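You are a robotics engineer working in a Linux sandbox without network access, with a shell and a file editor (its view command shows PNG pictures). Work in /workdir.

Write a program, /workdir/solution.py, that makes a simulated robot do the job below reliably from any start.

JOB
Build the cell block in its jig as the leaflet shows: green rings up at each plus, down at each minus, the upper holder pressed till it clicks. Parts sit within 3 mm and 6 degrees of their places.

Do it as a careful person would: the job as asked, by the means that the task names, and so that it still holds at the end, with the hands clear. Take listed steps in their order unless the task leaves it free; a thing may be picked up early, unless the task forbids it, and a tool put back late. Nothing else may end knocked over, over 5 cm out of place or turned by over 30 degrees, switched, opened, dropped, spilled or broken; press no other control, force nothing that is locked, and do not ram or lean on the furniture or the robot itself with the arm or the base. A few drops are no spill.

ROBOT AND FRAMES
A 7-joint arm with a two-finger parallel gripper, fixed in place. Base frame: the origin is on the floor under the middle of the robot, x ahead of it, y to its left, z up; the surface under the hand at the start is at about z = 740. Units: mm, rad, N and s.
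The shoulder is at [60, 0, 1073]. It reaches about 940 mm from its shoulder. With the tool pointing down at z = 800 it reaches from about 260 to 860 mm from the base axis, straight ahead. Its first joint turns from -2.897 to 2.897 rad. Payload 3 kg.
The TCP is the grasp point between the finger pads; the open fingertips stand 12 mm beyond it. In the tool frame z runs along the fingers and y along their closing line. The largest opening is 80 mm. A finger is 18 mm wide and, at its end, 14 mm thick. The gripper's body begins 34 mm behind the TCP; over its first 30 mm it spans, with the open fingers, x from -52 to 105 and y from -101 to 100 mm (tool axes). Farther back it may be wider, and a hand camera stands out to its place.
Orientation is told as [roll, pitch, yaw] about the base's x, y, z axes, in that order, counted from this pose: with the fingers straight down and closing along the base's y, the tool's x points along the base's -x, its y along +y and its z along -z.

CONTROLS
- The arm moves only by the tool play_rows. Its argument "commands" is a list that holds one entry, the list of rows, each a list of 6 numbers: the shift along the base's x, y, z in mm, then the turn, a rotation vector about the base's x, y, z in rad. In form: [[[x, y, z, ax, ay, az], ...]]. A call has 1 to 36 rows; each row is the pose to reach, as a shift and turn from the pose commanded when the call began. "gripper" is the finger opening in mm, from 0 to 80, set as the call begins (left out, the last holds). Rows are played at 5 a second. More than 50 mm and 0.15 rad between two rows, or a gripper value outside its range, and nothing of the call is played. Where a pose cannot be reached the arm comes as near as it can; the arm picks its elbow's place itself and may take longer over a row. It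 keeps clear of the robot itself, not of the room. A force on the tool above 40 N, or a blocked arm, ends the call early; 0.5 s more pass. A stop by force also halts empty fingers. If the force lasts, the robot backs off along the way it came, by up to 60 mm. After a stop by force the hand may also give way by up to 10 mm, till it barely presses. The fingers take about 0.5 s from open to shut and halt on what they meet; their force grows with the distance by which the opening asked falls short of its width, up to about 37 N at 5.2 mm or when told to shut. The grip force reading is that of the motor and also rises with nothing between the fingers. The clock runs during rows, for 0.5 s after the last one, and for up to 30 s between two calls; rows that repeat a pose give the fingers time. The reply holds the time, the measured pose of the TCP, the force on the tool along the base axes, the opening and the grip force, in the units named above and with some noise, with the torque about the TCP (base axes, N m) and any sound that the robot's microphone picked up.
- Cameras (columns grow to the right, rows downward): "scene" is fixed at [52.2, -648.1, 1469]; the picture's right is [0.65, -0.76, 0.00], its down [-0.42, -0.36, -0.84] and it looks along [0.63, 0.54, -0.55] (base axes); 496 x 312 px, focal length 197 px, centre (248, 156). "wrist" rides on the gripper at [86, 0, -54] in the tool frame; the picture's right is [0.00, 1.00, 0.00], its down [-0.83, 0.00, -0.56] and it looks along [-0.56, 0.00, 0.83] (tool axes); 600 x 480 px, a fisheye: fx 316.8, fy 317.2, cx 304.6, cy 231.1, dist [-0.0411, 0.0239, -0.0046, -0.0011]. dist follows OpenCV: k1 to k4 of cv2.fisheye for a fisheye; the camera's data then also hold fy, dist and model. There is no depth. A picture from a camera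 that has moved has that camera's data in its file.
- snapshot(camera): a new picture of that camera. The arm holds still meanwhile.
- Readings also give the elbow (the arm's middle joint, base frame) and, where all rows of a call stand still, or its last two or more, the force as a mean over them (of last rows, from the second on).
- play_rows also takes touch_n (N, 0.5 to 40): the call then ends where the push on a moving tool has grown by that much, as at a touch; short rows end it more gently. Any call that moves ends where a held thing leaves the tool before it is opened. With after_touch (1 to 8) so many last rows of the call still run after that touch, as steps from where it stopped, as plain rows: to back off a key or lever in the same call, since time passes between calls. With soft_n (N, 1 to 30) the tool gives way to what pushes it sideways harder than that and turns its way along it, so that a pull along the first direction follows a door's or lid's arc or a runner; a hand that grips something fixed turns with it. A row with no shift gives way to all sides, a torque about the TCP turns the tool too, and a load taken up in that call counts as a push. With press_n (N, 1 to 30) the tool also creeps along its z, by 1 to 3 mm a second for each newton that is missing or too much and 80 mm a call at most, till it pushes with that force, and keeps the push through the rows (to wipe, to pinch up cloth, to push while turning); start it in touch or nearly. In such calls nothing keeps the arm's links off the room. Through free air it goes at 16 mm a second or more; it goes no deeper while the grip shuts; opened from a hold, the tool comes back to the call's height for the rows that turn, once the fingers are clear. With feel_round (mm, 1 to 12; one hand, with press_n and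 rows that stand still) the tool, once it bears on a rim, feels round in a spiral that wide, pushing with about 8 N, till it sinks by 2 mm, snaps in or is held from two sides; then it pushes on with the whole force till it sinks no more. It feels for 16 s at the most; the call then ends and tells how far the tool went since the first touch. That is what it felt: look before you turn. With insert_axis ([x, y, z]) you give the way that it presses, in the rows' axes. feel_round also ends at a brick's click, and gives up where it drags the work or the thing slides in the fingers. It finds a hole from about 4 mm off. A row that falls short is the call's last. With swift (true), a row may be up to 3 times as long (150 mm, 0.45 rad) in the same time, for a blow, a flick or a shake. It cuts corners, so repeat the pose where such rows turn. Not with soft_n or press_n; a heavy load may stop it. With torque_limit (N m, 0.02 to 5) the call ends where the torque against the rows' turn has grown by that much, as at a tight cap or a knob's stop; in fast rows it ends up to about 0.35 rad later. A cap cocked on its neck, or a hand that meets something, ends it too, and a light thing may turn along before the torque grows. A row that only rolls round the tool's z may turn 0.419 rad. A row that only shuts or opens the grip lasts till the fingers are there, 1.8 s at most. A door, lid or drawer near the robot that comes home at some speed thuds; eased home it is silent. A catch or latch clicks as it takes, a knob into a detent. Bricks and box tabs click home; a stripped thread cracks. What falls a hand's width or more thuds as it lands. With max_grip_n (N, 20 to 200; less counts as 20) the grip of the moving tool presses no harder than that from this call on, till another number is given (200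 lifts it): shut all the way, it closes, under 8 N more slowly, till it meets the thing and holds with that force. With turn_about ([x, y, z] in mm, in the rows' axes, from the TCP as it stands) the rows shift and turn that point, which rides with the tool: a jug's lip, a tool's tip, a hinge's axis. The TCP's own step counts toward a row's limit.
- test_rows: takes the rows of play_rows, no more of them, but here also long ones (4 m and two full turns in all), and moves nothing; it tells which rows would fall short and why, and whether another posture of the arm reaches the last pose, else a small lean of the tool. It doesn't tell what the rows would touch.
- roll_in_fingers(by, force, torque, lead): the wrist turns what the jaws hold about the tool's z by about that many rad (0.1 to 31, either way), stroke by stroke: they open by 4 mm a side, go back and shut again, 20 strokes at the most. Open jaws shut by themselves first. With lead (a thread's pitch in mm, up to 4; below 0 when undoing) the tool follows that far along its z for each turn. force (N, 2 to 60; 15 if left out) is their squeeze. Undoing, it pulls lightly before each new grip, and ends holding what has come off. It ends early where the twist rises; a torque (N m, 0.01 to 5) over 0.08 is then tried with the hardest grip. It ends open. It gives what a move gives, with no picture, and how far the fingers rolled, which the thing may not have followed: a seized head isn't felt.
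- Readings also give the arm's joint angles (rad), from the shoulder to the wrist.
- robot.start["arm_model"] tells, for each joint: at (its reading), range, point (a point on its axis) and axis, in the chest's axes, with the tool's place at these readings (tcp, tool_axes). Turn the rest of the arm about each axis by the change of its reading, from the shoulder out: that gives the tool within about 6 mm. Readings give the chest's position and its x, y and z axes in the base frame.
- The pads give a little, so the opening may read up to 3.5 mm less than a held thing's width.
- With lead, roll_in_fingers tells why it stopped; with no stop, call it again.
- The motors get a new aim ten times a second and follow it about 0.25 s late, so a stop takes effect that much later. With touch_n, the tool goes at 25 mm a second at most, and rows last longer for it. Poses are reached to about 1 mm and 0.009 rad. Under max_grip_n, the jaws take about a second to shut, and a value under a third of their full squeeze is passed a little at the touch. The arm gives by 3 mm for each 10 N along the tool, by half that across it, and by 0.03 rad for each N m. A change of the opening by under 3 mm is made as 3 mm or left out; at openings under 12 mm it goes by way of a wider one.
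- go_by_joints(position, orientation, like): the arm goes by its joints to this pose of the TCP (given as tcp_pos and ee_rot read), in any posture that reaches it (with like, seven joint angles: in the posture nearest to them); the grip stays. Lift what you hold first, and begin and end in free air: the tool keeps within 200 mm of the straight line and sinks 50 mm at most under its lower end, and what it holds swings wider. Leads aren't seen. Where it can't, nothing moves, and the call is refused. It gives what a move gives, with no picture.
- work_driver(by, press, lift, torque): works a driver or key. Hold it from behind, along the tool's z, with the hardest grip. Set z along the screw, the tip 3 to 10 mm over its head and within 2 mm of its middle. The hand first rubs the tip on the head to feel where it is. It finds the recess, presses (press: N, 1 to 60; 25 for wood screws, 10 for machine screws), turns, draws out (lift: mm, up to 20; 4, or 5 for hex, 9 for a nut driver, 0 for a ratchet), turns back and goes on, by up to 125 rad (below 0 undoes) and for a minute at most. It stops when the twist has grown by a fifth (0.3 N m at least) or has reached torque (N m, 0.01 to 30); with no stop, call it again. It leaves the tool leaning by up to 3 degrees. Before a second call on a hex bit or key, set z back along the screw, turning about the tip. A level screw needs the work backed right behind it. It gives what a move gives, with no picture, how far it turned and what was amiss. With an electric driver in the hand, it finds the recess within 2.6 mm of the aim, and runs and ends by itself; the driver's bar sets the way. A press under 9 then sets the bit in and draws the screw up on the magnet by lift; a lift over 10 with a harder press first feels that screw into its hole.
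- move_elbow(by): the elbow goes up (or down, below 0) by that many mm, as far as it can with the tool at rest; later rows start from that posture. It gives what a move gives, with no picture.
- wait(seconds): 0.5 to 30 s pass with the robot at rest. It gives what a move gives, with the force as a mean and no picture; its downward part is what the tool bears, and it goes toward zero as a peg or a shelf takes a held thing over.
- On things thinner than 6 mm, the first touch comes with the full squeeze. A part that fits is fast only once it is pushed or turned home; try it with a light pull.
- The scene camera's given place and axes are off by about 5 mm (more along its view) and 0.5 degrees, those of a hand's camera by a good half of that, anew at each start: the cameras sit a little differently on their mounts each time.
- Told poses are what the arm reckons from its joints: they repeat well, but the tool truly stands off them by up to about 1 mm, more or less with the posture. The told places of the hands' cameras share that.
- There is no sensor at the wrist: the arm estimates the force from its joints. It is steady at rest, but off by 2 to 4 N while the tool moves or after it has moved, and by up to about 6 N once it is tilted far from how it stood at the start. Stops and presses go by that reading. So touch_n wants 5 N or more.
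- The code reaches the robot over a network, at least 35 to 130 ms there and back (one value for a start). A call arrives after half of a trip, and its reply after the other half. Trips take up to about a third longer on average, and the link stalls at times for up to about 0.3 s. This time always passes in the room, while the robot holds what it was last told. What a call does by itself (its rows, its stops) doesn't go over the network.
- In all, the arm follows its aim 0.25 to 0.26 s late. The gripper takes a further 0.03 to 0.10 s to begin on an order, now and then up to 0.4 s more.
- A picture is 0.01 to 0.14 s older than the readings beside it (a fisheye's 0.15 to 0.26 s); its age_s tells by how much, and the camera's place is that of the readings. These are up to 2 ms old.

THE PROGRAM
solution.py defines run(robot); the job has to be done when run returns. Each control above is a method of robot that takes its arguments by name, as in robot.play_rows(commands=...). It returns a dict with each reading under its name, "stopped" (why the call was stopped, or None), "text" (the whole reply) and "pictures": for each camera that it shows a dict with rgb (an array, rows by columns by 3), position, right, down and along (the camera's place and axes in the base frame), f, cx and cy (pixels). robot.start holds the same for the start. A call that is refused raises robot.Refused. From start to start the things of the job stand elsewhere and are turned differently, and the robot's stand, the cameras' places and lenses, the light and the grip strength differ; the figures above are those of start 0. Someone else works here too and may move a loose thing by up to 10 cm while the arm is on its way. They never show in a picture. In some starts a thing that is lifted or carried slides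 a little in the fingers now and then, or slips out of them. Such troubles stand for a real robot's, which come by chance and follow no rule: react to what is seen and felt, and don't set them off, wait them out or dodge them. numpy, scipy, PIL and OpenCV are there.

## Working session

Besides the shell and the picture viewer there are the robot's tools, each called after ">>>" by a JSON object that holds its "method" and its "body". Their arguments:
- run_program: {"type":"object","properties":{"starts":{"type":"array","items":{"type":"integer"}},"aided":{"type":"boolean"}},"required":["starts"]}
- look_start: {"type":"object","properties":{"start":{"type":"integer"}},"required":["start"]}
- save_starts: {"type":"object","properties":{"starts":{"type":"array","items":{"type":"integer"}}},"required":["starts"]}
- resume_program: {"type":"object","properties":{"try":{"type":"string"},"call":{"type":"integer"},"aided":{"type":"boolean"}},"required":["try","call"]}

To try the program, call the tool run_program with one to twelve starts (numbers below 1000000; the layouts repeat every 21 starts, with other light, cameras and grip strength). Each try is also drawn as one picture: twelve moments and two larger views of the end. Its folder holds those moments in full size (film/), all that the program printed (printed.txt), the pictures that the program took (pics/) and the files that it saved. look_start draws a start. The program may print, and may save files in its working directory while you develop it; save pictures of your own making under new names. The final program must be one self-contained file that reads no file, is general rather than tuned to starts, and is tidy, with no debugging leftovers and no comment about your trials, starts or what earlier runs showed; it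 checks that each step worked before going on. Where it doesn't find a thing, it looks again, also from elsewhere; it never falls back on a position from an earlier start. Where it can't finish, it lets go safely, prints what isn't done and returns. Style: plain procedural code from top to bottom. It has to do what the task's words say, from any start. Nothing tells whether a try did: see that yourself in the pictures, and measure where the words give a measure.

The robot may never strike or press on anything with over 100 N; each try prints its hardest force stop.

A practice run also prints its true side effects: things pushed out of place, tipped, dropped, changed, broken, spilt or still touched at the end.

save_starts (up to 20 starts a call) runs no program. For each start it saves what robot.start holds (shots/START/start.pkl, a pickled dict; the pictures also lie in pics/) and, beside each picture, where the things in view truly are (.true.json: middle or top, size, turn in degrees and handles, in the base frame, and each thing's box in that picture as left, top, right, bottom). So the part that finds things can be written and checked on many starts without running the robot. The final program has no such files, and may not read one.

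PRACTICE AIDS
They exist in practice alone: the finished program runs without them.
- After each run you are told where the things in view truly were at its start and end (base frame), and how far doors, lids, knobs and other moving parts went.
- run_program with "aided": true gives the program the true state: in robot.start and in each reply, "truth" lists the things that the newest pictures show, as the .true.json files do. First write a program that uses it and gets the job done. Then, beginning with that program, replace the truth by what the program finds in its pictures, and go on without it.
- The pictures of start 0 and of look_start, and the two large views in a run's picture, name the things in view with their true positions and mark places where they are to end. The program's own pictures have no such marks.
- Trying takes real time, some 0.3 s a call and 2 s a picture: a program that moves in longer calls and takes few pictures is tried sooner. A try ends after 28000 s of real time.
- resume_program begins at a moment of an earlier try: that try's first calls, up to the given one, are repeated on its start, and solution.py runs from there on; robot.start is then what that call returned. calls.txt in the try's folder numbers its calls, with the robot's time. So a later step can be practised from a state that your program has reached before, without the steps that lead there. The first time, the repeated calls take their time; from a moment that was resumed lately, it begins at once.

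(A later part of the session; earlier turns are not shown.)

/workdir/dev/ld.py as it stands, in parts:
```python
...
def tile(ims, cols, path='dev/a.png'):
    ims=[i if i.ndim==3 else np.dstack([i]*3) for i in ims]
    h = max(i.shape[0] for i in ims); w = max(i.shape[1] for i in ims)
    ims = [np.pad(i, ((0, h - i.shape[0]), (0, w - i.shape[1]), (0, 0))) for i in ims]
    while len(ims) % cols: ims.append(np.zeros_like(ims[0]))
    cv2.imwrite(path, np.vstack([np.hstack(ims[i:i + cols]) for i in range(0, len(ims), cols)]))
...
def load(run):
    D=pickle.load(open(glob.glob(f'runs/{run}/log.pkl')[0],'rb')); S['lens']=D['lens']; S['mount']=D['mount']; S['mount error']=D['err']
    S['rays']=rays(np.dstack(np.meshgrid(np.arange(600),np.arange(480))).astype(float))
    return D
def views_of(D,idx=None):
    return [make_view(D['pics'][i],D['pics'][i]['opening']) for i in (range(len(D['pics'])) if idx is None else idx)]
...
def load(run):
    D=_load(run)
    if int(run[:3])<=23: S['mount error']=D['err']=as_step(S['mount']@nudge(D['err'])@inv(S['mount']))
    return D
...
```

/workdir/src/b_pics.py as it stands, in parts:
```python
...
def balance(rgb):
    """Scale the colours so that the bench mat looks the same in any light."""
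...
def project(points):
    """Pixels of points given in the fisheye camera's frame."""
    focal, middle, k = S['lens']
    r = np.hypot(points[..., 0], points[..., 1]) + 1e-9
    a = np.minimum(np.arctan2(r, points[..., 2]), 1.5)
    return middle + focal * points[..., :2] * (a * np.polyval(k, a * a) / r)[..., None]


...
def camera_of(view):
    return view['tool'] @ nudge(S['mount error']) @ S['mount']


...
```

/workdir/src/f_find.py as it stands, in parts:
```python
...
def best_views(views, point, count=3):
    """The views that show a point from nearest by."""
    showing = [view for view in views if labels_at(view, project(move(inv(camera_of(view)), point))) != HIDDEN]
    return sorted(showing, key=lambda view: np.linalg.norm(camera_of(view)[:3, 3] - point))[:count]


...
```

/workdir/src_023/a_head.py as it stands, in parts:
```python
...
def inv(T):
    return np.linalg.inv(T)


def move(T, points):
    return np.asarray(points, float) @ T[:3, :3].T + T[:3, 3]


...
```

>>> {"method": "run_program", "body": {"starts": [21,22,23,24,25,27,28,29,36,37,38,40]}}

```text
start 21: the program ran to its end; ended at 2363 s after 1206 calls; force stops 0; side effects: none; picture: runs/026_start21/film.png
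truly, at the start (base frame, mm): black lower holder middle [749.0, 282.0, 776.0], turned 16.0 degrees; green sensing board middle [703.0, 608.0, 781.0], turned -15.0 degrees; banded cell middle [726.0, -148.0, 781.0], turned 20.0 degrees; banded cell middle [644.0, -8.0, 775.0], turned 143.0 degrees; banded cell middle [726.0, -194.0, 781.0], turned 114.0 degrees; banded cell middle [680.0, -194.0, 781.0], turned 67.0 degrees; banded cell middle [833.0, 10.0, 775.0], turned -86.0 degrees; banded cell middle [572.0, 315.0, 775.0], turned -113.0 degrees; banded cell middle [680.0, -102.0, 781.0], turned -121.0 degrees; banded cell middle [789.0, 387.0, 781.0], turned -152.0 degrees; banded cell middle [776.0, 431.0, 781.0], turned 114.0 degrees; banded cell middle [654.0, 520.0, 775.0], turned -4.0 degrees; banded cell middle [732.0, 418.0, 781.0], turned 67.0 degrees; banded cell middle [763.0, 475.0, 781.0], turned 20.0 degrees; tabbed nickel plate middle [602.0, -401.0, 750.0], turned -99.0 degrees; tabbed nickel plate middle [547.0, -166.0, 750.0], turned 130.0 degrees
truly, at the end (base frame, mm): black lower holder middle [595.0, 151.0, 786.0], turned -90.0 degrees; banded cell middle [577.0, 187.0, 787.0], turned 161.0 degrees; banded cell middle [577.0, 138.0, 787.0], turned 172.0 degrees; banded cell middle [576.0, 212.0, 787.0], turned 34.0 degrees; banded cell middle [577.0, 163.0, 787.0], turned 68.0 degrees; banded cell middle [577.0, 89.0, 787.0], turned -11.0 degrees; banded cell middle [577.0, 113.0, 787.0], turned 80.0 degrees; banded cell middle [612.0, 89.0, 787.0], turned -83.0 degrees; tabbed nickel plate middle [594.0, 199.0, 835.0], turned -90.0 degrees; tabbed nickel plate middle [594.0, 101.0, 835.0], turned -90.0 degrees; tabbed nickel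 plate middle [594.0, 151.0, 835.0], turned 90.0 degrees; blue upper holder middle [595.0, 151.0, 821.0], turned 90.0 degrees; yellow cell caddy middle [703.0, -148.0, 752.0], turned -90.0 degrees; leaflet middle [996.0, 148.0, 873.0], turned -100.0 degrees; yellow cell caddy middle [753.0, 425.0, 752.0], turned -74.0 degrees
: the cell was dropped on purpose
plus cell in the near row, column 5: the cell was dropped on purpose
plus cell in the near row, column 5: the cell was dropped on purpose
board: the board was dropped on purpose
board: the board slipped out of the fingers
board: the fingers missed the board
board: the fingers missed the board
board: the fingers missed the board
upper holder: the upper holder was dropped on purpose
upper holder: the upper holder slipped out of the fingers
The cell block is built.

start 22: the program ran to its end; ended at 1686 s after 879 calls; force stops 0; side effects: none; picture: runs/026_start22/film.png
truly, at the start (base frame, mm): black lower holder middle [731.0, 200.0, 776.0], turned -85.0 degrees; green sensing board middle [556.0, 574.0, 781.0], turned 15.0 degrees; banded cell middle [931.0, -108.0, 775.0], turned 36.0 degrees; banded cell middle [722.0, -215.0, 781.0], turned -13.0 degrees; banded cell middle [778.0, -249.0, 781.0], turned 128.0 degrees; banded cell middle [733.0, -260.0, 781.0], turned 81.0 degrees; banded cell middle [802.0, -103.0, 775.0], turned 37.0 degrees; banded cell middle [582.0, 285.0, 775.0], turned 17.0 degrees; banded cell middle [712.0, -170.0, 781.0], turned -107.0 degrees; banded cell middle [725.0, 333.0, 781.0], turned -166.0 degrees; banded cell middle [698.0, 485.0, 775.0], turned 104.0 degrees; banded cell middle [502.0, 427.0, 775.0], turned -50.0 degrees; banded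 cell middle [677.0, 377.0, 781.0], turned 53.0 degrees; banded cell middle [721.0, 425.0, 781.0], turned 6.0 degrees; tabbed nickel plate middle [472.0, -247.0, 750.0], turned 132.0 degrees; tabbed nickel plate middle [540.0, -350.0, 750.0], turned 101.0 degrees
truly, at the end (base frame, mm): black lower holder middle [596.0, 99.0, 786.0], turned -90.0 degrees; banded cell middle [614.0, 38.0, 788.0], turned 155.0 degrees; banded cell middle [579.0, 38.0, 788.0], turned -165.0 degrees; tabbed nickel plate middle [598.0, 50.0, 835.0], turned -90.0 degrees; tabbed nickel plate middle [598.0, 149.0, 835.0], turned -90.0 degrees; tabbed nickel plate middle [598.0, 99.0, 835.0], turned -90.0 degrees; blue upper holder middle [597.0, 99.0, 821.0], turned -90.0 degrees; yellow cell caddy middle [745.0, -210.0, 752.0], turned -76.0 degrees; leaflet middle [944.0, 162.0, 873.0], turned -102.0 degrees; yellow cell caddy middle [700.0, 378.0, 752.0], turned -88.0 degrees
row, column 5: the cell slipped out of the fingers
minus cell in the far row, column 2: the cell was dropped on purpose
minus cell in the far row, column 4: the cell was dropped on purpose
minus cell in the far row, column 4: the cell slipped out of the fingers
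minus cell in the near row, column 2: the cell was dropped on purpose
minus cell in the near row, column 4: the cell was dropped on purpose
minus cell in the near row, column 6: the cell slipped out of the fingers
The cell block is built.

start 23: the program ran to its end; ended at 549 s after 243 calls; force stops 0; side effects: none; picture: runs/026_start23/film.png
truly, at the start (base frame, mm): black lower holder middle [742.0, 299.0, 776.0], turned -94.0 degrees; green sensing board middle [705.0, 633.0, 781.0], turned -20.0 degrees; banded cell middle [843.0, -115.0, 775.0], turned 11.0 degrees; banded cell middle [687.0, -78.0, 781.0], turned -46.0 degrees; banded cell middle [716.0, -136.0, 781.0], turned 95.0 degrees; banded cell middle [672.0, -122.0, 781.0], turned 48.0 degrees; banded cell middle [835.0, -4.0, 775.0], turned -128.0 degrees; banded cell middle [614.0, 395.0, 775.0], turned -128.0 degrees; banded cell middle [702.0, -35.0, 781.0], turned -140.0 degrees; banded cell middle [723.0, 440.0, 781.0], turned 165.0 degrees; banded cell middle [744.0, 482.0, 781.0], turned 71.0 degrees; banded cell middle [524.0, 450.0, 775.0], turned 76.0 degrees; banded cell middle [703.0, 502.0, 781.0], turned 24.0 degrees; banded cell middle [764.0, 523.0, 781.0], turned -23.0 degrees; tabbed nickel plate middle [506.0, -279.0, 750.0], turned 73.0 degrees; tabbed nickel plate middle [504.0, -140.0, 750.0], turned -86.0 degrees
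truly, at the end (base frame, mm): black lower holder middle [783.0, 232.0, 766.0], turned -109.0 degrees; green sensing board middle [705.0, 633.0, 781.0], turned -20.0 degrees; banded cell middle [687.0, -78.0, 781.0], turned -46.0 degrees; banded cell middle [716.0, -136.0, 781.0], turned 95.0 degrees; banded cell middle [672.0, -122.0, 781.0], turned 48.0 degrees; banded cell middle [835.0, -4.0, 775.0], turned -128.0 degrees; banded cell middle [614.0, 395.0, 775.0], turned -128.0 degrees; banded cell middle [702.0, -35.0, 781.0], turned -140.0 degrees; banded cell middle [723.0, 440.0, 781.0], turned 165.0 degrees; banded cell middle [744.0, 482.0, 781.0], turned 71.0 degrees; banded cell middle [524.0, 450.0, 775.0], turned 76.0 degrees; banded cell middle [703.0, 502.0, 781.0], turned 24.0 degrees; banded cell middle [764.0, 523.0, 781.0], turned -23.0 degrees; tabbed nickel plate middle [506.0, -279.0, 750.0], turned 73.0 degrees; tabbed nickel plate middle [504.0, -140.0, 750.0], turned -86.0 degrees; tabbed nickel plate middle [749.0, -324.0, 750.0], turned -162.0 degrees
lower holder: the lower holder was dropped on purpose
lower holder: no lower holder was found
lower holder: no lower holder was found
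lower holder: no lower holder was found
lower holder: no lower holder was found
lower holder: no lower holder was found
lower holder: no lower holder was found
lower holder: no lower holder was found
Stopped: gave up on the lower holder. Not done: lower holder; plus cell in the far row, column 1; plus cell in the far row, column 3; plus cell in the

start 24: the program ran to its end; ended at 528 s after 245 calls; force stops 0; side effects: none; picture: runs/026_start24/film.png
truly, at the start (base frame, mm): black lower holder middle [786.0, 199.0, 776.0], turned 131.0 degrees; green sensing board middle [599.0, 552.0, 781.0], turned 5.0 degrees; banded cell middle [909.0, -185.0, 775.0], turned 98.0 degrees; banded cell middle [706.0, -186.0, 781.0], turned -22.0 degrees; banded cell middle [756.0, -228.0, 781.0], turned 119.0 degrees; banded cell middle [710.0, -232.0, 781.0], turned 72.0 degrees; banded cell middle [879.0, -138.0, 775.0], turned -72.0 degrees; banded cell middle [584.0, 270.0, 775.0], turned 74.0 degrees; banded cell middle [702.0, -140.0, 781.0], turned -116.0 degrees; banded cell middle [737.0, 326.0, 781.0], turned -173.0 degrees; banded cell middle [741.0, 372.0, 781.0], turned 93.0 degrees; banded cell middle [551.0, 360.0, 775.0], turned 63.0 degrees; banded cell middle [695.0, 376.0, 781.0], turned 46.0 degrees; banded cell middle [744.0, 418.0, 781.0], turned -1.0 degrees; tabbed nickel plate middle [721.0, -325.0, 750.0], turned 66.0 degrees; tabbed nickel plate middle [580.0, -240.0, 750.0], turned -25.0 degrees
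truly, at the end (base frame, mm): black lower holder middle [746.0, 239.0, 763.0], turned 133.0 degrees; green sensing board middle [599.0, 552.0, 781.0], turned 5.0 degrees; banded cell middle [909.0, -185.0, 775.0], turned 98.0 degrees; banded cell middle [706.0, -186.0, 781.0], turned -22.0 degrees; banded cell middle [756.0, -228.0, 781.0], turned 119.0 degrees; banded cell middle [710.0, -232.0, 781.0], turned 72.0 degrees; banded cell middle [879.0, -138.0, 775.0], turned -72.0 degrees; banded cell middle [584.0, 270.0, 775.0], turned 74.0 degrees; banded cell middle [702.0, -140.0, 781.0], turned -116.0 degrees; banded cell middle [737.0, 326.0, 781.0], turned -173.0 degrees; banded cell middle [741.0, 372.0, 781.0], turned 93.0 degrees; banded cell middle [551.0, 360.0, 775.0], turned 63.0 degrees; banded cell middle [695.0, 376.0, 781.0], turned 46.0 degrees; banded cell middle [744.0, 418.0, 781.0], turned -1.0 degrees; tabbed nickel plate middle [721.0, -325.0, 750.0], turned 66.0 degrees; tabbed nickel plate middle [580.0, -240.0, 750.0], turned -25.0 degrees
lower holder: the lower holder was dropped on purpose
lower holder: no lower holder was found
lower holder: no lower holder was found
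lower holder: no lower holder was found
lower holder: no lower holder was found
lower holder: no lower holder was found
lower holder: no lower holder was found
lower holder: no lower holder was found
Stopped: gave up on the lower holder. Not done: lower holder; plus cell in the far row, column 1; plus cell in the far row, column 3; plus cell in the

start 25: the program ran to its end; ended at 1120 s after 546 calls; force stops 0; side effects: none; picture: runs/026_start25/film.png
truly, at the start (base frame, mm): black lower holder middle [754.0, 230.0, 776.0], turned -178.0 degrees; green sensing board middle [639.0, 625.0, 781.0], turned -21.0 degrees; banded cell middle [875.0, -38.0, 775.0], turned -83.0 degrees; banded cell middle [518.0, -109.0, 775.0], turned -15.0 degrees; banded cell middle [725.0, -180.0, 781.0], turned 116.0 degrees; banded cell middle [679.0, -182.0, 781.0], turned 69.0 degrees; banded cell middle [831.0, -64.0, 775.0], turned 105.0 degrees; banded cell middle [673.0, 387.0, 781.0], turned 155.0 degrees; banded cell middle [675.0, -90.0, 781.0], turned -119.0 degrees; banded cell middle [719.0, 395.0, 781.0], turned -158.0 degrees; banded cell middle [792.0, 495.0, 775.0], turned -89.0 degrees; banded cell middle [657.0, 478.0, 781.0], turned -33.0 degrees; banded cell middle [665.0, 432.0, 781.0], turned 61.0 degrees; banded cell middle [702.0, 486.0, 781.0], turned 14.0 degrees; tabbed nickel plate middle [486.0, -6.0, 750.0], turned -12.0 degrees; tabbed nickel plate middle [645.0, -262.0, 750.0], turned -8.0 degrees
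truly, at the end (base frame, mm): black lower holder middle [595.0, 150.0, 786.0], turned 90.0 degrees; green sensing board middle [639.0, 625.0, 781.0], turned -21.0 degrees; banded cell middle [614.0, 211.0, 787.0], turned 35.0 degrees; banded cell middle [725.0, -180.0, 781.0], turned 116.0 degrees; banded cell middle [679.0, -182.0, 781.0], turned 69.0 degrees; banded cell middle [374.0, 458.0, 751.0], turned -10.0 degrees; banded cell middle [613.0, 162.0, 787.0], turned 140.0 degrees; banded cell middle [718.0, 395.0, 781.0], turned -159.0 degrees; banded cell middle [578.0, 211.0, 787.0], turned 156.0 degrees; banded cell middle [608.0, 458.0, 754.0], turned -74.0 degrees; banded cell middle [665.0, 432.0, 781.0], turned 61.0 degrees; banded cell middle [702.0, 486.0, 781.0], turned 14.0 degrees; tabbed nickel plate middle [645.0, -262.0, 750.0], turned -8.0 degrees; blue upper holder middle [756.0, 70.0, 748.0], turned 178.0 degrees; board stand middle [639.0, 625.0, 750.0], turned -21.0 degrees; yellow cell caddy middle [688.0, 436.0, 752.0], turned -80.0 degrees
is not where it was
plus cell in the near row, column 3: the cell is not where it was
plus cell in the near row, column 3: the cell is not where it was
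plus cell in the near row, column 3: the cell is not where it was
plus cell in the near row, column 3: the cell is not where it was
plus cell in the near row, column 3: the cell is not where it was
Stopped: gave up on the plus cell in the near row, column 3. Not done: plus cell in the near row, column 3; plus cell in the near row, column 5; minus

start 27: the program ran to its end; ended at 1070 s after 545 calls; force stops 0; side effects: none; picture: runs/026_start27/film.png
truly, at the start (base frame, mm): black lower holder middle [833.0, 221.0, 776.0], turned 7.0 degrees; green sensing board middle [620.0, 547.0, 781.0], turned -18.0 degrees; banded cell middle [828.0, -166.0, 775.0], turned 46.0 degrees; banded cell middle [700.0, -233.0, 781.0], turned -61.0 degrees; banded cell middle [712.0, -297.0, 781.0], turned 80.0 degrees; banded cell middle [674.0, -271.0, 781.0], turned 33.0 degrees; banded cell middle [820.0, -114.0, 775.0], turned -169.0 degrees; banded cell middle [551.0, 290.0, 775.0], turned 8.0 degrees; banded cell middle [725.0, -195.0, 781.0], turned -155.0 degrees; banded cell middle [763.0, 346.0, 781.0], turned -166.0 degrees; banded cell middle [761.0, 392.0, 781.0], turned 100.0 degrees; banded cell middle [584.0, 457.0, 775.0], turned -31.0 degrees; banded cell middle [715.0, 390.0, 781.0], turned 53.0 degrees; banded cell middle [759.0, 438.0, 781.0], turned 6.0 degrees; tabbed nickel plate middle [903.0, -196.0, 750.0], turned -33.0 degrees; tabbed nickel plate middle [822.0, -383.0, 750.0], turned -62.0 degrees
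truly, at the end (base frame, mm): black lower holder middle [645.0, 101.0, 786.0], turned -90.0 degrees; green sensing board middle [620.0, 547.0, 781.0], turned -18.0 degrees; banded cell middle [663.0, 113.0, 787.0], turned 31.0 degrees; banded cell middle [628.0, 113.0, 787.0], turned -47.0 degrees; banded cell middle [628.0, 138.0, 787.0], turned -160.0 degrees; banded cell middle [491.0, 357.0, 775.0], turned -44.0 degrees; banded cell middle [663.0, 64.0, 787.0], turned -138.0 degrees; banded cell middle [628.0, 64.0, 787.0], turned -22.0 degrees; banded cell middle [628.0, 88.0, 787.0], turned -52.0 degrees; banded cell middle [663.0, 88.0, 787.0], turned -136.0 degrees; banded cell middle [663.0, 163.0, 787.0], turned 11.0 degrees; banded cell middle [628.0, 162.0, 787.0], turned -75.0 degrees; banded cell middle [663.0, 39.0, 787.0], turned 82.0 degrees; banded cell middle [663.0, 138.0, 787.0], turned 35.0 degrees; tabbed nickel plate middle [903.0, -196.0, 750.0], turned -33.0 degrees; tabbed nickel plate middle [822.0, -383.0, 750.0], turned -62.0 degrees
rs
minus cell in the near row, column 6: the cell is not where it was
minus cell in the near row, column 6: no cell was found
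minus cell in the near row, column 6: no cell was found
minus cell in the near row, column 6: no cell was found
minus cell in the near row, column 6: no cell was found
minus cell in the near row, column 6: no cell was found
Stopped: gave up on the minus cell in the near row, column 6. Not done: minus cell in the near row, column 6; board; upper holder; nickel plate 1; nic

start 28: the program ran to its end; ended at 1378 s after 713 calls; force stops 0; side effects: none; picture: runs/026_start28/film.png
truly, at the start (base frame, mm): black lower holder middle [754.0, 214.0, 776.0], turned 0.0 degrees; green sensing board middle [548.0, 566.0, 781.0], turned -42.0 degrees; banded cell middle [769.0, -170.0, 781.0], turned 22.0 degrees; banded cell middle [535.0, -74.0, 775.0], turned -135.0 degrees; banded cell middle [770.0, -216.0, 781.0], turned 116.0 degrees; banded cell middle [725.0, -218.0, 781.0], turned 69.0 degrees; banded cell middle [767.0, -124.0, 781.0], turned -72.0 degrees; banded cell middle [464.0, 183.0, 775.0], turned 55.0 degrees; banded cell middle [721.0, -126.0, 781.0], turned -119.0 degrees; banded cell middle [795.0, 349.0, 781.0], turned -171.0 degrees; banded cell middle [797.0, 395.0, 781.0], turned 95.0 degrees; banded cell middle [669.0, 405.0, 775.0], turned 166.0 degrees; banded cell middle [751.0, 397.0, 781.0], turned 48.0 degrees; banded cell middle [799.0, 441.0, 781.0], turned 1.0 degrees; tabbed nickel plate middle [610.0, -102.0, 750.0], turned 126.0 degrees; tabbed nickel plate middle [743.0, -308.0, 750.0], turned 62.0 degrees
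truly, at the end (base frame, mm): black lower holder middle [595.0, 100.0, 786.0], turned -90.0 degrees; banded cell middle [613.0, 39.0, 788.0], turned 11.0 degrees; banded cell middle [578.0, 137.0, 787.0], turned 100.0 degrees; banded cell middle [578.0, 161.0, 787.0], turned -57.0 degrees; banded cell middle [578.0, 112.0, 788.0], turned 24.0 degrees; banded cell middle [578.0, 88.0, 787.0], turned 169.0 degrees; banded cell middle [578.0, 39.0, 788.0], turned 12.0 degrees; tabbed nickel plate middle [595.0, 50.0, 835.0], turned -90.0 degrees; tabbed nickel plate middle [595.0, 149.0, 835.0], turned 90.0 degrees; tabbed nickel plate middle [595.0, 100.0, 835.0], turned -90.0 degrees; blue upper holder middle [595.0, 100.0, 821.0], turned 90.0 degrees; yellow cell caddy middle [746.0, -171.0, 752.0], turned -88.0 degrees; leaflet middle [997.0, 112.0, 873.0], turned -79.0 degrees; yellow cell caddy middle [774.0, 396.0, 752.0], turned -93.0 degrees
lower holder: the lower holder was dropped on purpose
plus cell in the near row, column 3: the cell was dropped on purpose
plus cell in the near row, column 3: the cell was dropped on purpose
plus cell in the near row, column 5: the cell was dropped on purpose
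plus cell in the near row, column 5: the cell was dropped on purpose
minus cell in the far row, column 4: the cell was dropped on purpose
upper holder: the upper holder was dropped on purpose
The cell block is built.

start 29: the program ran to its end; ended at 1073 s after 539 calls; force stops 0; side effects: none; picture: runs/026_start29/film.png
truly, at the start (base frame, mm): black lower holder middle [767.0, 192.0, 776.0], turned -70.0 degrees; green sensing board middle [655.0, 566.0, 781.0], turned -21.0 degrees; banded cell middle [727.0, -226.0, 781.0], turned 29.0 degrees; banded cell middle [682.0, -233.0, 781.0], turned -18.0 degrees; banded cell middle [735.0, -271.0, 781.0], turned 123.0 degrees; banded cell middle [689.0, -278.0, 781.0], turned 76.0 degrees; banded cell middle [799.0, -119.0, 775.0], turned -61.0 degrees; banded cell middle [584.0, 282.0, 775.0], turned -161.0 degrees; banded cell middle [675.0, -188.0, 781.0], turned -112.0 degrees; banded cell middle [665.0, 351.0, 781.0], turned -160.0 degrees; banded cell middle [659.0, 396.0, 781.0], turned 106.0 degrees; banded cell middle [607.0, 436.0, 781.0], turned -35.0 degrees; banded cell middle [613.0, 390.0, 781.0], turned 59.0 degrees; banded cell middle [653.0, 442.0, 781.0], turned 12.0 degrees; tabbed nickel plate middle [860.0, -177.0, 750.0], turned 97.0 degrees; tabbed nickel plate middle [698.0, -398.0, 750.0], turned -5.0 degrees
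truly, at the end (base frame, mm): black lower holder middle [595.0, 101.0, 786.0], turned -90.0 degrees; green sensing board middle [655.0, 566.0, 781.0], turned -21.0 degrees; banded cell middle [612.0, 64.0, 787.0], turned 13.0 degrees; banded cell middle [577.0, 113.0, 787.0], turned -49.0 degrees; banded cell middle [612.0, 88.0, 787.0], turned -164.0 degrees; banded cell middle [577.0, 138.0, 787.0], turned 13.0 degrees; banded cell middle [613.0, 162.0, 787.0], turned 43.0 degrees; banded cell middle [577.0, 64.0, 787.0], turned 169.0 degrees; banded cell middle [577.0, 89.0, 787.0], turned -11.0 degrees; banded cell middle [612.0, 39.0, 787.0], turned -130.0 degrees; banded cell middle [613.0, 113.0, 787.0], turned 91.0 degrees; banded cell middle [577.0, 162.0, 787.0], turned -66.0 degrees; banded cell middle [402.0, 443.0, 775.0], turned 2.0 degrees; banded cell middle [612.0, 138.0, 787.0], turned 41.0 degrees; tabbed nickel plate middle [860.0, -177.0, 750.0], turned 97.0 degrees; tabbed nickel plate middle [698.0, -398.0, 750.0], turned -5.0 degrees
 where it was
minus cell in the near row, column 6: no cell was found
minus cell in the near row, column 6: no cell was found
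minus cell in the near row, column 6: no cell was found
minus cell in the near row, column 6: no cell was found
minus cell in the near row, column 6: no cell was found
minus cell in the near row, column 6: no cell was found
Stopped: gave up on the minus cell in the near row, column 6. Not done: minus cell in the near row, column 6; board; upper holder; nickel plate 1; nic

start 36: the program ran to its end; ended at 1089 s after 578 calls; force stops 0; side effects: none; picture: runs/026_start36/film.png
truly, at the start (base frame, mm): black lower holder middle [728.0, -335.0, 776.0], turned 87.0 degrees; green sensing board middle [852.0, 22.0, 781.0], turned -76.0 degrees; banded cell middle [496.0, -630.0, 775.0], turned -149.0 degrees; banded cell middle [292.0, -501.0, 775.0], turned 42.0 degrees; banded cell middle [421.0, -604.0, 781.0], turned 71.0 degrees; banded cell middle [387.0, -573.0, 781.0], turned 24.0 degrees; banded cell middle [574.0, -507.0, 775.0], turned -107.0 degrees; banded cell middle [689.0, -184.0, 775.0], turned -79.0 degrees; banded cell middle [449.0, -505.0, 781.0], turned -164.0 degrees; banded cell middle [837.0, -258.0, 781.0], turned 147.0 degrees; banded cell middle [870.0, -226.0, 781.0], turned 53.0 degrees; banded cell middle [752.0, -57.0, 775.0], turned -156.0 degrees; banded cell middle [838.0, -193.0, 781.0], turned 6.0 degrees; banded cell middle [903.0, -193.0, 781.0], turned -41.0 degrees; tabbed nickel plate middle [372.0, -399.0, 750.0], turned 20.0 degrees; tabbed nickel plate middle [231.0, -579.0, 750.0], turned -36.0 degrees
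truly, at the end (base frame, mm): black lower holder middle [562.0, -280.0, 786.0], turned 45.0 degrees; banded cell middle [524.0, -293.0, 788.0], turned 58.0 degrees; banded cell middle [576.0, -241.0, 787.0], turned 117.0 degrees; banded cell middle [541.0, -276.0, 787.0], turned -52.0 degrees; banded cell middle [558.0, -259.0, 787.0], turned -169.0 degrees; banded cell middle [506.0, -311.0, 787.0], turned 101.0 degrees; banded cell middle [593.0, -224.0, 787.0], turned 157.0 degrees; tabbed nickel plate middle [372.0, -399.0, 750.0], turned 20.0 degrees; tabbed nickel plate middle [228.0, -581.0, 750.0], turned -36.0 degrees; tabbed nickel plate middle [597.0, -246.0, 835.0], turned 45.0 degrees; blue upper holder middle [562.0, -280.0, 821.0], turned 45.0 degrees; yellow cell caddy middle [435.0, -555.0, 752.0], turned -133.0 degrees
lower holder: the lower holder was dropped on purpose
plus cell in the near row, column 1: the cell was dropped on purpose
minus cell in the near row, column 6: the cell was dropped on purpose
upper holder: the upper holder was dropped on purpose
nickel plate 2: the plate was dropped on purpose
Stopped: the arm stopped: out of reach. Not done: nickel plate 2; nickel plate 3

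start 37: the program ran to its end; ended at 1531 s after 774 calls; force stops 0; side effects: none; picture: runs/026_start37/film.png
truly, at the start (base frame, mm): black lower holder middle [729.0, 205.0, 776.0], turned 70.0 degrees; green sensing board middle [719.0, 525.0, 781.0], turned 3.0 degrees; banded cell middle [846.0, -150.0, 775.0], turned -70.0 degrees; banded cell middle [540.0, -213.0, 775.0], turned 101.0 degrees; banded cell middle [711.0, -264.0, 781.0], turned 116.0 degrees; banded cell middle [665.0, -266.0, 781.0], turned 69.0 degrees; banded cell middle [779.0, -136.0, 775.0], turned 82.0 degrees; banded cell middle [623.0, 267.0, 775.0], turned 136.0 degrees; banded cell middle [662.0, -174.0, 781.0], turned -119.0 degrees; banded cell middle [739.0, 339.0, 781.0], turned -160.0 degrees; banded cell middle [807.0, 439.0, 775.0], turned 57.0 degrees; banded cell middle [553.0, 378.0, 775.0], turned -70.0 degrees; banded cell middle [688.0, 379.0, 781.0], turned 59.0 degrees; banded cell middle [727.0, 430.0, 781.0], turned 12.0 degrees; tabbed nickel plate middle [651.0, -400.0, 750.0], turned -165.0 degrees; tabbed nickel plate middle [912.0, -197.0, 750.0], turned 85.0 degrees
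truly, at the end (base frame, mm): black lower holder middle [594.0, 101.0, 786.0], turned 90.0 degrees; green sensing board middle [719.0, 525.0, 781.0], turned 3.0 degrees; banded cell middle [577.0, 64.0, 787.0], turned 101.0 degrees; banded cell middle [576.0, 113.0, 787.0], turned 131.0 degrees; banded cell middle [612.0, 39.0, 787.0], turned 180.0 degrees; banded cell middle [577.0, 138.0, 787.0], turned 114.0 degrees; banded cell middle [612.0, 113.0, 787.0], turned 113.0 degrees; banded cell middle [612.0, 64.0, 787.0], turned 124.0 degrees; banded cell middle [577.0, 89.0, 787.0], turned -9.0 degrees; banded cell middle [444.0, 407.0, 775.0], turned -146.0 degrees; banded cell middle [612.0, 162.0, 787.0], turned -19.0 degrees; banded cell middle [577.0, 162.0, 787.0], turned -117.0 degrees; banded cell middle [612.0, 89.0, 787.0], turned 87.0 degrees; banded cell middle [612.0, 138.0, 787.0], turned 41.0 degrees; tabbed nickel plate middle [651.0, -400.0, 750.0], turned -165.0 degrees; tabbed nickel plate middle [912.0, -197.0, 750.0], turned 85.0 degrees
6: there is no way to put the cell down
minus cell in the near row, column 6: there is no way to put the cell down
minus cell in the near row, column 6: the cell is not where it was
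minus cell in the near row, column 6: no cell was found
minus cell in the near row, column 6: no cell was found
minus cell in the near row, column 6: no cell was found
Stopped: gave up on the minus cell in the near row, column 6. Not done: minus cell in the near row, column 6; board; upper holder; nickel plate 1; nic

start 38: the program ran to its end; ended at 1376 s after 739 calls; force stops 0; side effects: none; picture: runs/026_start38/film.png
truly, at the start (base frame, mm): black lower holder middle [737.0, 318.0, 776.0], turned 138.0 degrees; green sensing board middle [666.0, 610.0, 781.0], turned -17.0 degrees; banded cell middle [869.0, -61.0, 775.0], turned 69.0 degrees; banded cell middle [658.0, -69.0, 781.0], turned -5.0 degrees; banded cell middle [718.0, -95.0, 781.0], turned 136.0 degrees; banded cell middle [675.0, -112.0, 781.0], turned 89.0 degrees; banded cell middle [739.0, 66.0, 775.0], turned -172.0 degrees; banded cell middle [465.0, 353.0, 775.0], turned -129.0 degrees; banded cell middle [641.0, -26.0, 781.0], turned -99.0 degrees; banded cell middle [754.0, 434.0, 781.0], turned -166.0 degrees; banded cell middle [752.0, 479.0, 781.0], turned 100.0 degrees; banded cell middle [486.0, 405.0, 775.0], turned -20.0 degrees; banded cell middle [706.0, 478.0, 781.0], turned 53.0 degrees; banded cell middle [750.0, 525.0, 781.0], turned 6.0 degrees; tabbed nickel plate middle [678.0, -353.0, 750.0], turned -19.0 degrees; tabbed nickel plate middle [828.0, 71.0, 750.0], turned -120.0 degrees
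truly, at the end (base frame, mm): black lower holder middle [595.0, 199.0, 786.0], turned 90.0 degrees; banded cell middle [612.0, 138.0, 787.0], turned -147.0 degrees; banded cell middle [577.0, 138.0, 787.0], turned 21.0 degrees; tabbed nickel plate middle [594.0, 199.0, 835.0], turned 90.0 degrees; tabbed nickel plate middle [594.0, 248.0, 835.0], turned -90.0 degrees; tabbed nickel plate middle [594.0, 150.0, 835.0], turned -90.0 degrees; blue upper holder middle [595.0, 199.0, 821.0], turned 90.0 degrees; yellow cell caddy middle [679.0, -61.0, 752.0], turned -68.0 degrees; yellow cell caddy middle [728.0, 479.0, 752.0], turned -88.0 degrees; leaflet middle [998.0, 290.0, 873.0], turned -87.0 degrees
lower holder: the lower holder is not where it was
plus cell in the far row, column 3: the cell was dropped on purpose
minus cell in the far row, column 2: the cell was dropped on purpose
board: the board was dropped on purpose
upper holder: the upper holder was dropped on purpose
nickel plate 1: the plate was dropped on purpose
The cell block is built.

start 40: the program ran to its end; ended at 2142 s after 1213 calls; force stops 0; side effects: none; picture: runs/026_start40/film.png
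truly, at the start (base frame, mm): black lower holder middle [749.0, 208.0, 776.0], turned -77.0 degrees; green sensing board middle [708.0, 545.0, 781.0], turned -13.0 degrees; banded cell middle [865.0, -184.0, 775.0], turned 21.0 degrees; banded cell middle [664.0, -212.0, 781.0], turned -20.0 degrees; banded cell middle [716.0, -252.0, 781.0], turned 121.0 degrees; banded cell middle [670.0, -258.0, 781.0], turned 74.0 degrees; banded cell middle [704.0, -161.0, 781.0], turned -67.0 degrees; banded cell middle [509.0, 179.0, 775.0], turned 52.0 degrees; banded cell middle [658.0, -167.0, 781.0], turned -114.0 degrees; banded cell middle [720.0, 356.0, 781.0], turned -167.0 degrees; banded cell middle [814.0, 341.0, 775.0], turned 172.0 degrees; banded cell middle [591.0, 372.0, 775.0], turned 121.0 degrees; banded cell middle [673.0, 401.0, 781.0], turned 52.0 degrees; banded cell middle [718.0, 448.0, 781.0], turned 5.0 degrees; tabbed nickel plate middle [859.0, -75.0, 750.0], turned -1.0 degrees; tabbed nickel plate middle [620.0, -409.0, 750.0], turned -38.0 degrees
truly, at the end (base frame, mm): black lower holder middle [596.0, 101.0, 786.0], turned -90.0 degrees; green sensing board middle [596.0, 100.0, 785.0], turned 90.0 degrees; banded cell middle [614.0, 113.0, 788.0], turned 52.0 degrees; banded cell middle [579.0, 162.0, 788.0], turned -50.0 degrees; banded cell middle [614.0, 39.0, 788.0], turned -167.0 degrees; banded cell middle [579.0, 138.0, 788.0], turned -169.0 degrees; banded cell middle [579.0, 64.0, 788.0], turned -13.0 degrees; banded cell middle [579.0, 113.0, 788.0], turned 35.0 degrees; banded cell middle [579.0, 89.0, 788.0], turned 169.0 degrees; banded cell middle [579.0, 39.0, 788.0], turned -101.0 degrees; banded cell middle [614.0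, 88.0, 788.0], turned 77.0 degrees; tabbed nickel plate middle [598.0, 150.0, 835.0], turned 90.0 degrees; tabbed nickel plate middle [446.0, 407.0, 750.0], turned 75.0 degrees; tabbed nickel plate middle [464.0, -189.0, 750.0], turned -67.0 degrees; blue upper holder middle [597.0, 101.0, 821.0], turned -90.0 degrees; yellow cell caddy middle [696.0, 406.0, 752.0], turned -87.0 degrees
er holder: the upper holder was dropped on purpose
nickel plate 1: the plate does not sit in its place
nickel plate 1: the plate would not go in
nickel plate 1: the plate would not go in
nickel plate 1: the plate would not go in
nickel plate 1: the plate was dropped on purpose
nickel plate 1: the plate would not go in
nickel plate 1: the plate would not go in
nickel plate 1: the plate would not go in
Stopped: gave up on the nickel plate 1. Not done: nickel plate 1; nickel plate 2; nickel plate 3
```

```bash
cd /workdir; for s in 21 25 27 29 36 37 40; do echo "== $s"; grep -vE "^\[.*\] (locate|grip|base|settled|down|CHECKPOINT|STEP|press|felt|threaded|overhang|inspect|board|marks|pick|landed|placed|resting|in seat|PART)" runs/026_start$s/full.txt | sed -e 's/stopped in row/row/' -e 's/the held thing left the tool.*{/left {/' -e 's/  */ /g' -e 's/^.*column [0-9]: //' | cut -c1-130 | uniq -c | sed 's/^ *1 //' | tail -13; done
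```

```text
== 21
[845 p215] >> row 14: left {'heard': 'thud'} [546.8, 206.8, 919.9]
board: the board slipped out of the fingers
      3 board: the fingers missed the board
[1012 p266] FORCED DROP upper holder [729.9 117.5 920.1]
[1013 p266] >> None {'heard': 'thud'} [613.4, 143.9, 919.9]
upper holder: the upper holder was dropped on purpose
[1036 p276] nearer upper holder [724.08 113.92 740.31] [70.77 0. 0. ] [0. 0. 0.] [407.36 439.25 740. ]
[1066 p281] >> row 6: left {} [406.3, 438.7, 780.0]
upper holder: the upper holder slipped out of the fingers
[1124 p295] >> None {'heard': 'snap'} [593.4, 149.9, 836.5]
[1172 p304] >> row 4: it sank and bears again, or is held from t {} [593.7, 151.2, 840.6]
The cell block is built.
[1206 p310] END 2363.1
== 25
[451 p137] nearer cell [375.74 468.87 751.41] [ 80.83 -36.53 5.9 ] [0. 0. 0.] [380.56 507.19 775. ]
the cell is not where it was
[474 p147] propped cell [607.83 458.84 754.49 yaw -43.10 tilt -51.06 -25.28] 0.5172413793103449 0.7335766423357665
[474 p147] nearer cell [376.3 469.49 749.86] [ 80.29 -36.47 6.24] [0. 0. 0.] [380.56 507.19 775. ]
the cell is not where it was
[497 p157] nearer cell [375.69 469.3 751.39] [ 81.09 -36.55 5.73] [0. 0. 0.] [380.56 507.19 775. ]
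the cell is not where it was
[520 p167] propped cell [608.14 458.87 753.89 yaw 27.67 tilt -51.24 -25.18] 0.35144927536231885 0.6153846153846154
[520 p167] nearer cell [375.7 468.54 751.09] [ 80.82 -36.53 5.9 ] [0. 0. 0.] [407.04 439.51 775. ]
the cell is not where it was
[543 p177] propped cell [607.94 458.85 755.11 yaw -14.14 tilt -51.05 -25.25] 0.5172413793103449 0.7205882352941176
Stopped: gave up on the plus cell in the near row, column 3. Not done: plus cell in the near row, column 3; plus cell in the near 
[546 p177] END 1119.5
== 27
[321 p75] >> None {'heard': 'thud'} [657.4, -155.6, 919.7]
the cell was dropped on purpose
[342 p84] nearer cell [ 683.79 -371.08 751.02] [-61.64 0. 0. ] [0. 0. 0.] [490.38 358.29 750.5 ]
[346 p86] propped cell [683.63 -371.25 751.15 yaw -172.60 tilt -27.15 50.45] 0.5254237288135594 0.7592592592592593
[362 p87] nearer cell [490.38 358.29 750.5 ] [ 75. -35.74 9.58] [0. 0. 0.] [490.38 358.29 775. ]
[370 p89] >> row 5: left {} [499.8, 389.2, 782.3]
the cell slipped out of the fingers
[391 p98] nearer cell [487.64 369.28 751.5 ] [220.76 24.16 -28.02] [ -0. 0. -30.] [490.38 358.29 775. ]
[396 p100] propped cell [487.44 369.32 749.85 yaw 165.55 tilt 18.45 54.24] 0.6025641025641025 0.7894736842105263
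the cell is not where it was
      5 no cell was found
Stopped: gave up on the minus cell in the near row, column 6. Not done: minus cell in the near row, column 6; board; upper holder;
[545 p156] END 1069.7
== 29
[268 p60] FORCED DROP cell [607.1 338.8 919.6]
[269 p60] >> None {'heard': 'thud'} [587.2, 174.8, 919.4]
the cell was dropped on purpose
[321 p74] nearer cell [516.97 264.28 750.49] [206.83 16.7 -33.02] [ -0. 0. -30.] [400.24 444.79 775. ]
[348 p79] FORCED DROP cell [419.8 401. 920.2]
[349 p79] >> None {'heard': 'thud'} [445.4, 341.6, 920.0]
the cell was dropped on purpose
[370 p88] nearer cell [484.22 434.77 752.31] [211.34 19.25 -31.6 ] [0. 0. 0.] [400.24 444.79 775. ]
[375 p90] propped cell [483.72 435.31 747.82 yaw 123.88 tilt 49.47 28.90] 0.524390243902439 0.6774193548387096
the cell is not where it was
      6 no cell was found
Stopped: gave up on the minus cell in the near row, column 6. Not done: minus cell in the near row, column 6; board; upper holder;
[539 p155] END 1073.3
== 36
[374 p86] FORCED DROP cell [ 450.1 -504.8 866.3]
the cell was dropped on purpose
[444 p107] nearer upper holder [ 551.07 -430.33 739.84] [41.94 0. 0. ] [0. 0. 0.] [619.92 9.37 740. ]
[453 p109] FORCED DROP upper holder [ 513.9 -463.3 869.3]
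[454 p109] >> None {'heard': 'thud'} [517.0, -441.8, 919.5]
upper holder: the upper holder was dropped on purpose
[477 p119] nearer upper holder [ 550.9 -430.88 739.2 ] [41.94 4.68 -5.21] [0. 0. 0.] [619.92 9.43 740. ]
[527 p126] >> None {'heard': 'snap'} [562.5, -280.3, 837.0]
[564 p133] FORCED DROP plate [ 231.8 -578.7 920.6]
[565 p133] >> None {'heard': 'thud'} [285.3, -530.5, 920.1]
nickel plate 2: the plate was dropped on purpose
Stopped: the arm stopped: out of reach. Not done: nickel plate 2; nickel plate 3
[578 p136] END 1088.5
== 37
there is no way to put the cell down
[556 p146] nearer cell [440.54 417.99 751.23] [226.22 26.71 -25.6 ] [ -0. 0. -30.] [443.6 407.98 775. ]
[561 p148] propped cell [441.72 417.66 749.54 yaw 163.35 tilt 14.59 55.41] 0.6410256410256411 0.9024390243902439
the arm stopped: row 7: the force on the tool changed by as much as was asked; the commanded pose now lies on the row's line, as f
[589 p157] nearer cell [441.23 417.92 750.6 ] [240.61 32.24 -18.16] [ -0. 0. -15.] [443.6 407.98 775. ]
there is no way to put the cell down
[627 p169] nearer cell [444.18 415.76 751.12] [240.16 32.09 -18.41] [ -0. 0. -15.] [443.6 407.98 775. ]
there is no way to put the cell down
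[668 p181] nearer cell [444.58 418.98 751.44] [240.52 32.21 -18.21] [ -0. 0. -15.] [443.6 407.98 775. ]
the cell is not where it was
      3 no cell was found
Stopped: gave up on the minus cell in the near row, column 6. Not done: minus cell in the near row, column 6; board; upper holder;
[774 p221] END 1530.5
== 40
nickel plate 1: the plate would not go in
[957 p241] propped plate [563.07 8.63 746.87 yaw 89.93 tilt 2.63 -0.03] 0.0 0.8421052631578947
[967 p243] FORCED DROP plate [445.1 407.4 919.7]
[968 p243] >> None {'heard': 'thud'} [488.2, 333.6, 920.1]
nickel plate 1: the plate was dropped on purpose
[989 p252] propped plate [562.79 8.06 746.78 yaw 89.29 tilt 1.14 -1.34] 0.0 0.9166666666666666
nickel plate 1: the plate would not go in
[1065 p272] propped plate [567.78 7.37 747.16 yaw 91.28 tilt -1.03 -11.21] 0.0 0.9259259259259259
nickel plate 1: the plate would not go in
[1140 p292] propped plate [563.16 7.72 745.52 yaw 89.00 tilt 3.11 -0.31] 0.0 0.8620689655172413
nickel plate 1: the plate would not go in
Stopped: gave up on the nickel plate 1. Not done: nickel plate 1; nickel plate 2; nickel plate 3
[1213 p312] END 2141.6
```

```bash
cd /workdir && cat >> dev/ld.py <<'E'
def raw(D,i):
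    return np.clip(balance(D['pics'][i]['rgb'].astype(np.float32))[...,::-1],0,255).astype(np.uint8)
def closeup(D,idx,point,half=90,sc=2,n=1):
    V=views_of(D,idx); out=[]
    for v in best_views(V,np.array(point,float),n):
        u,w=project(move(inv(camera_of(v)),point)).astype(int); im=np.pad(np.clip(v['rgb'][...,::-1],0,255).astype(np.uint8),((half,half),(half,half),(0,0)))
        out.append(cv2.resize(im[w:w+2*half,u:u+2*half],None,fx=sc,fy=sc,interpolation=cv2.INTER_CUBIC))
    return out
def last(D,n=11): return range(len(D['pics'])-n,len(D['pics']))
E
cat > dev/t45.py <<'E'
exec(open('/workdir/dev/ld.py').read())
ims=[]
for s,p in ((23,(783,232,760)),(24,(746,239,760)),(25,(608,458,754)),(27,(491,357,775)),(29,(402,443,775)),(40,(597,130,825))):
    D=load(f'026_start{s}'); ims+=closeup(D,last(D),p,80,2,2)
tile(ims,4)
E
python dev/t45.py
```

```text
(no output)
```

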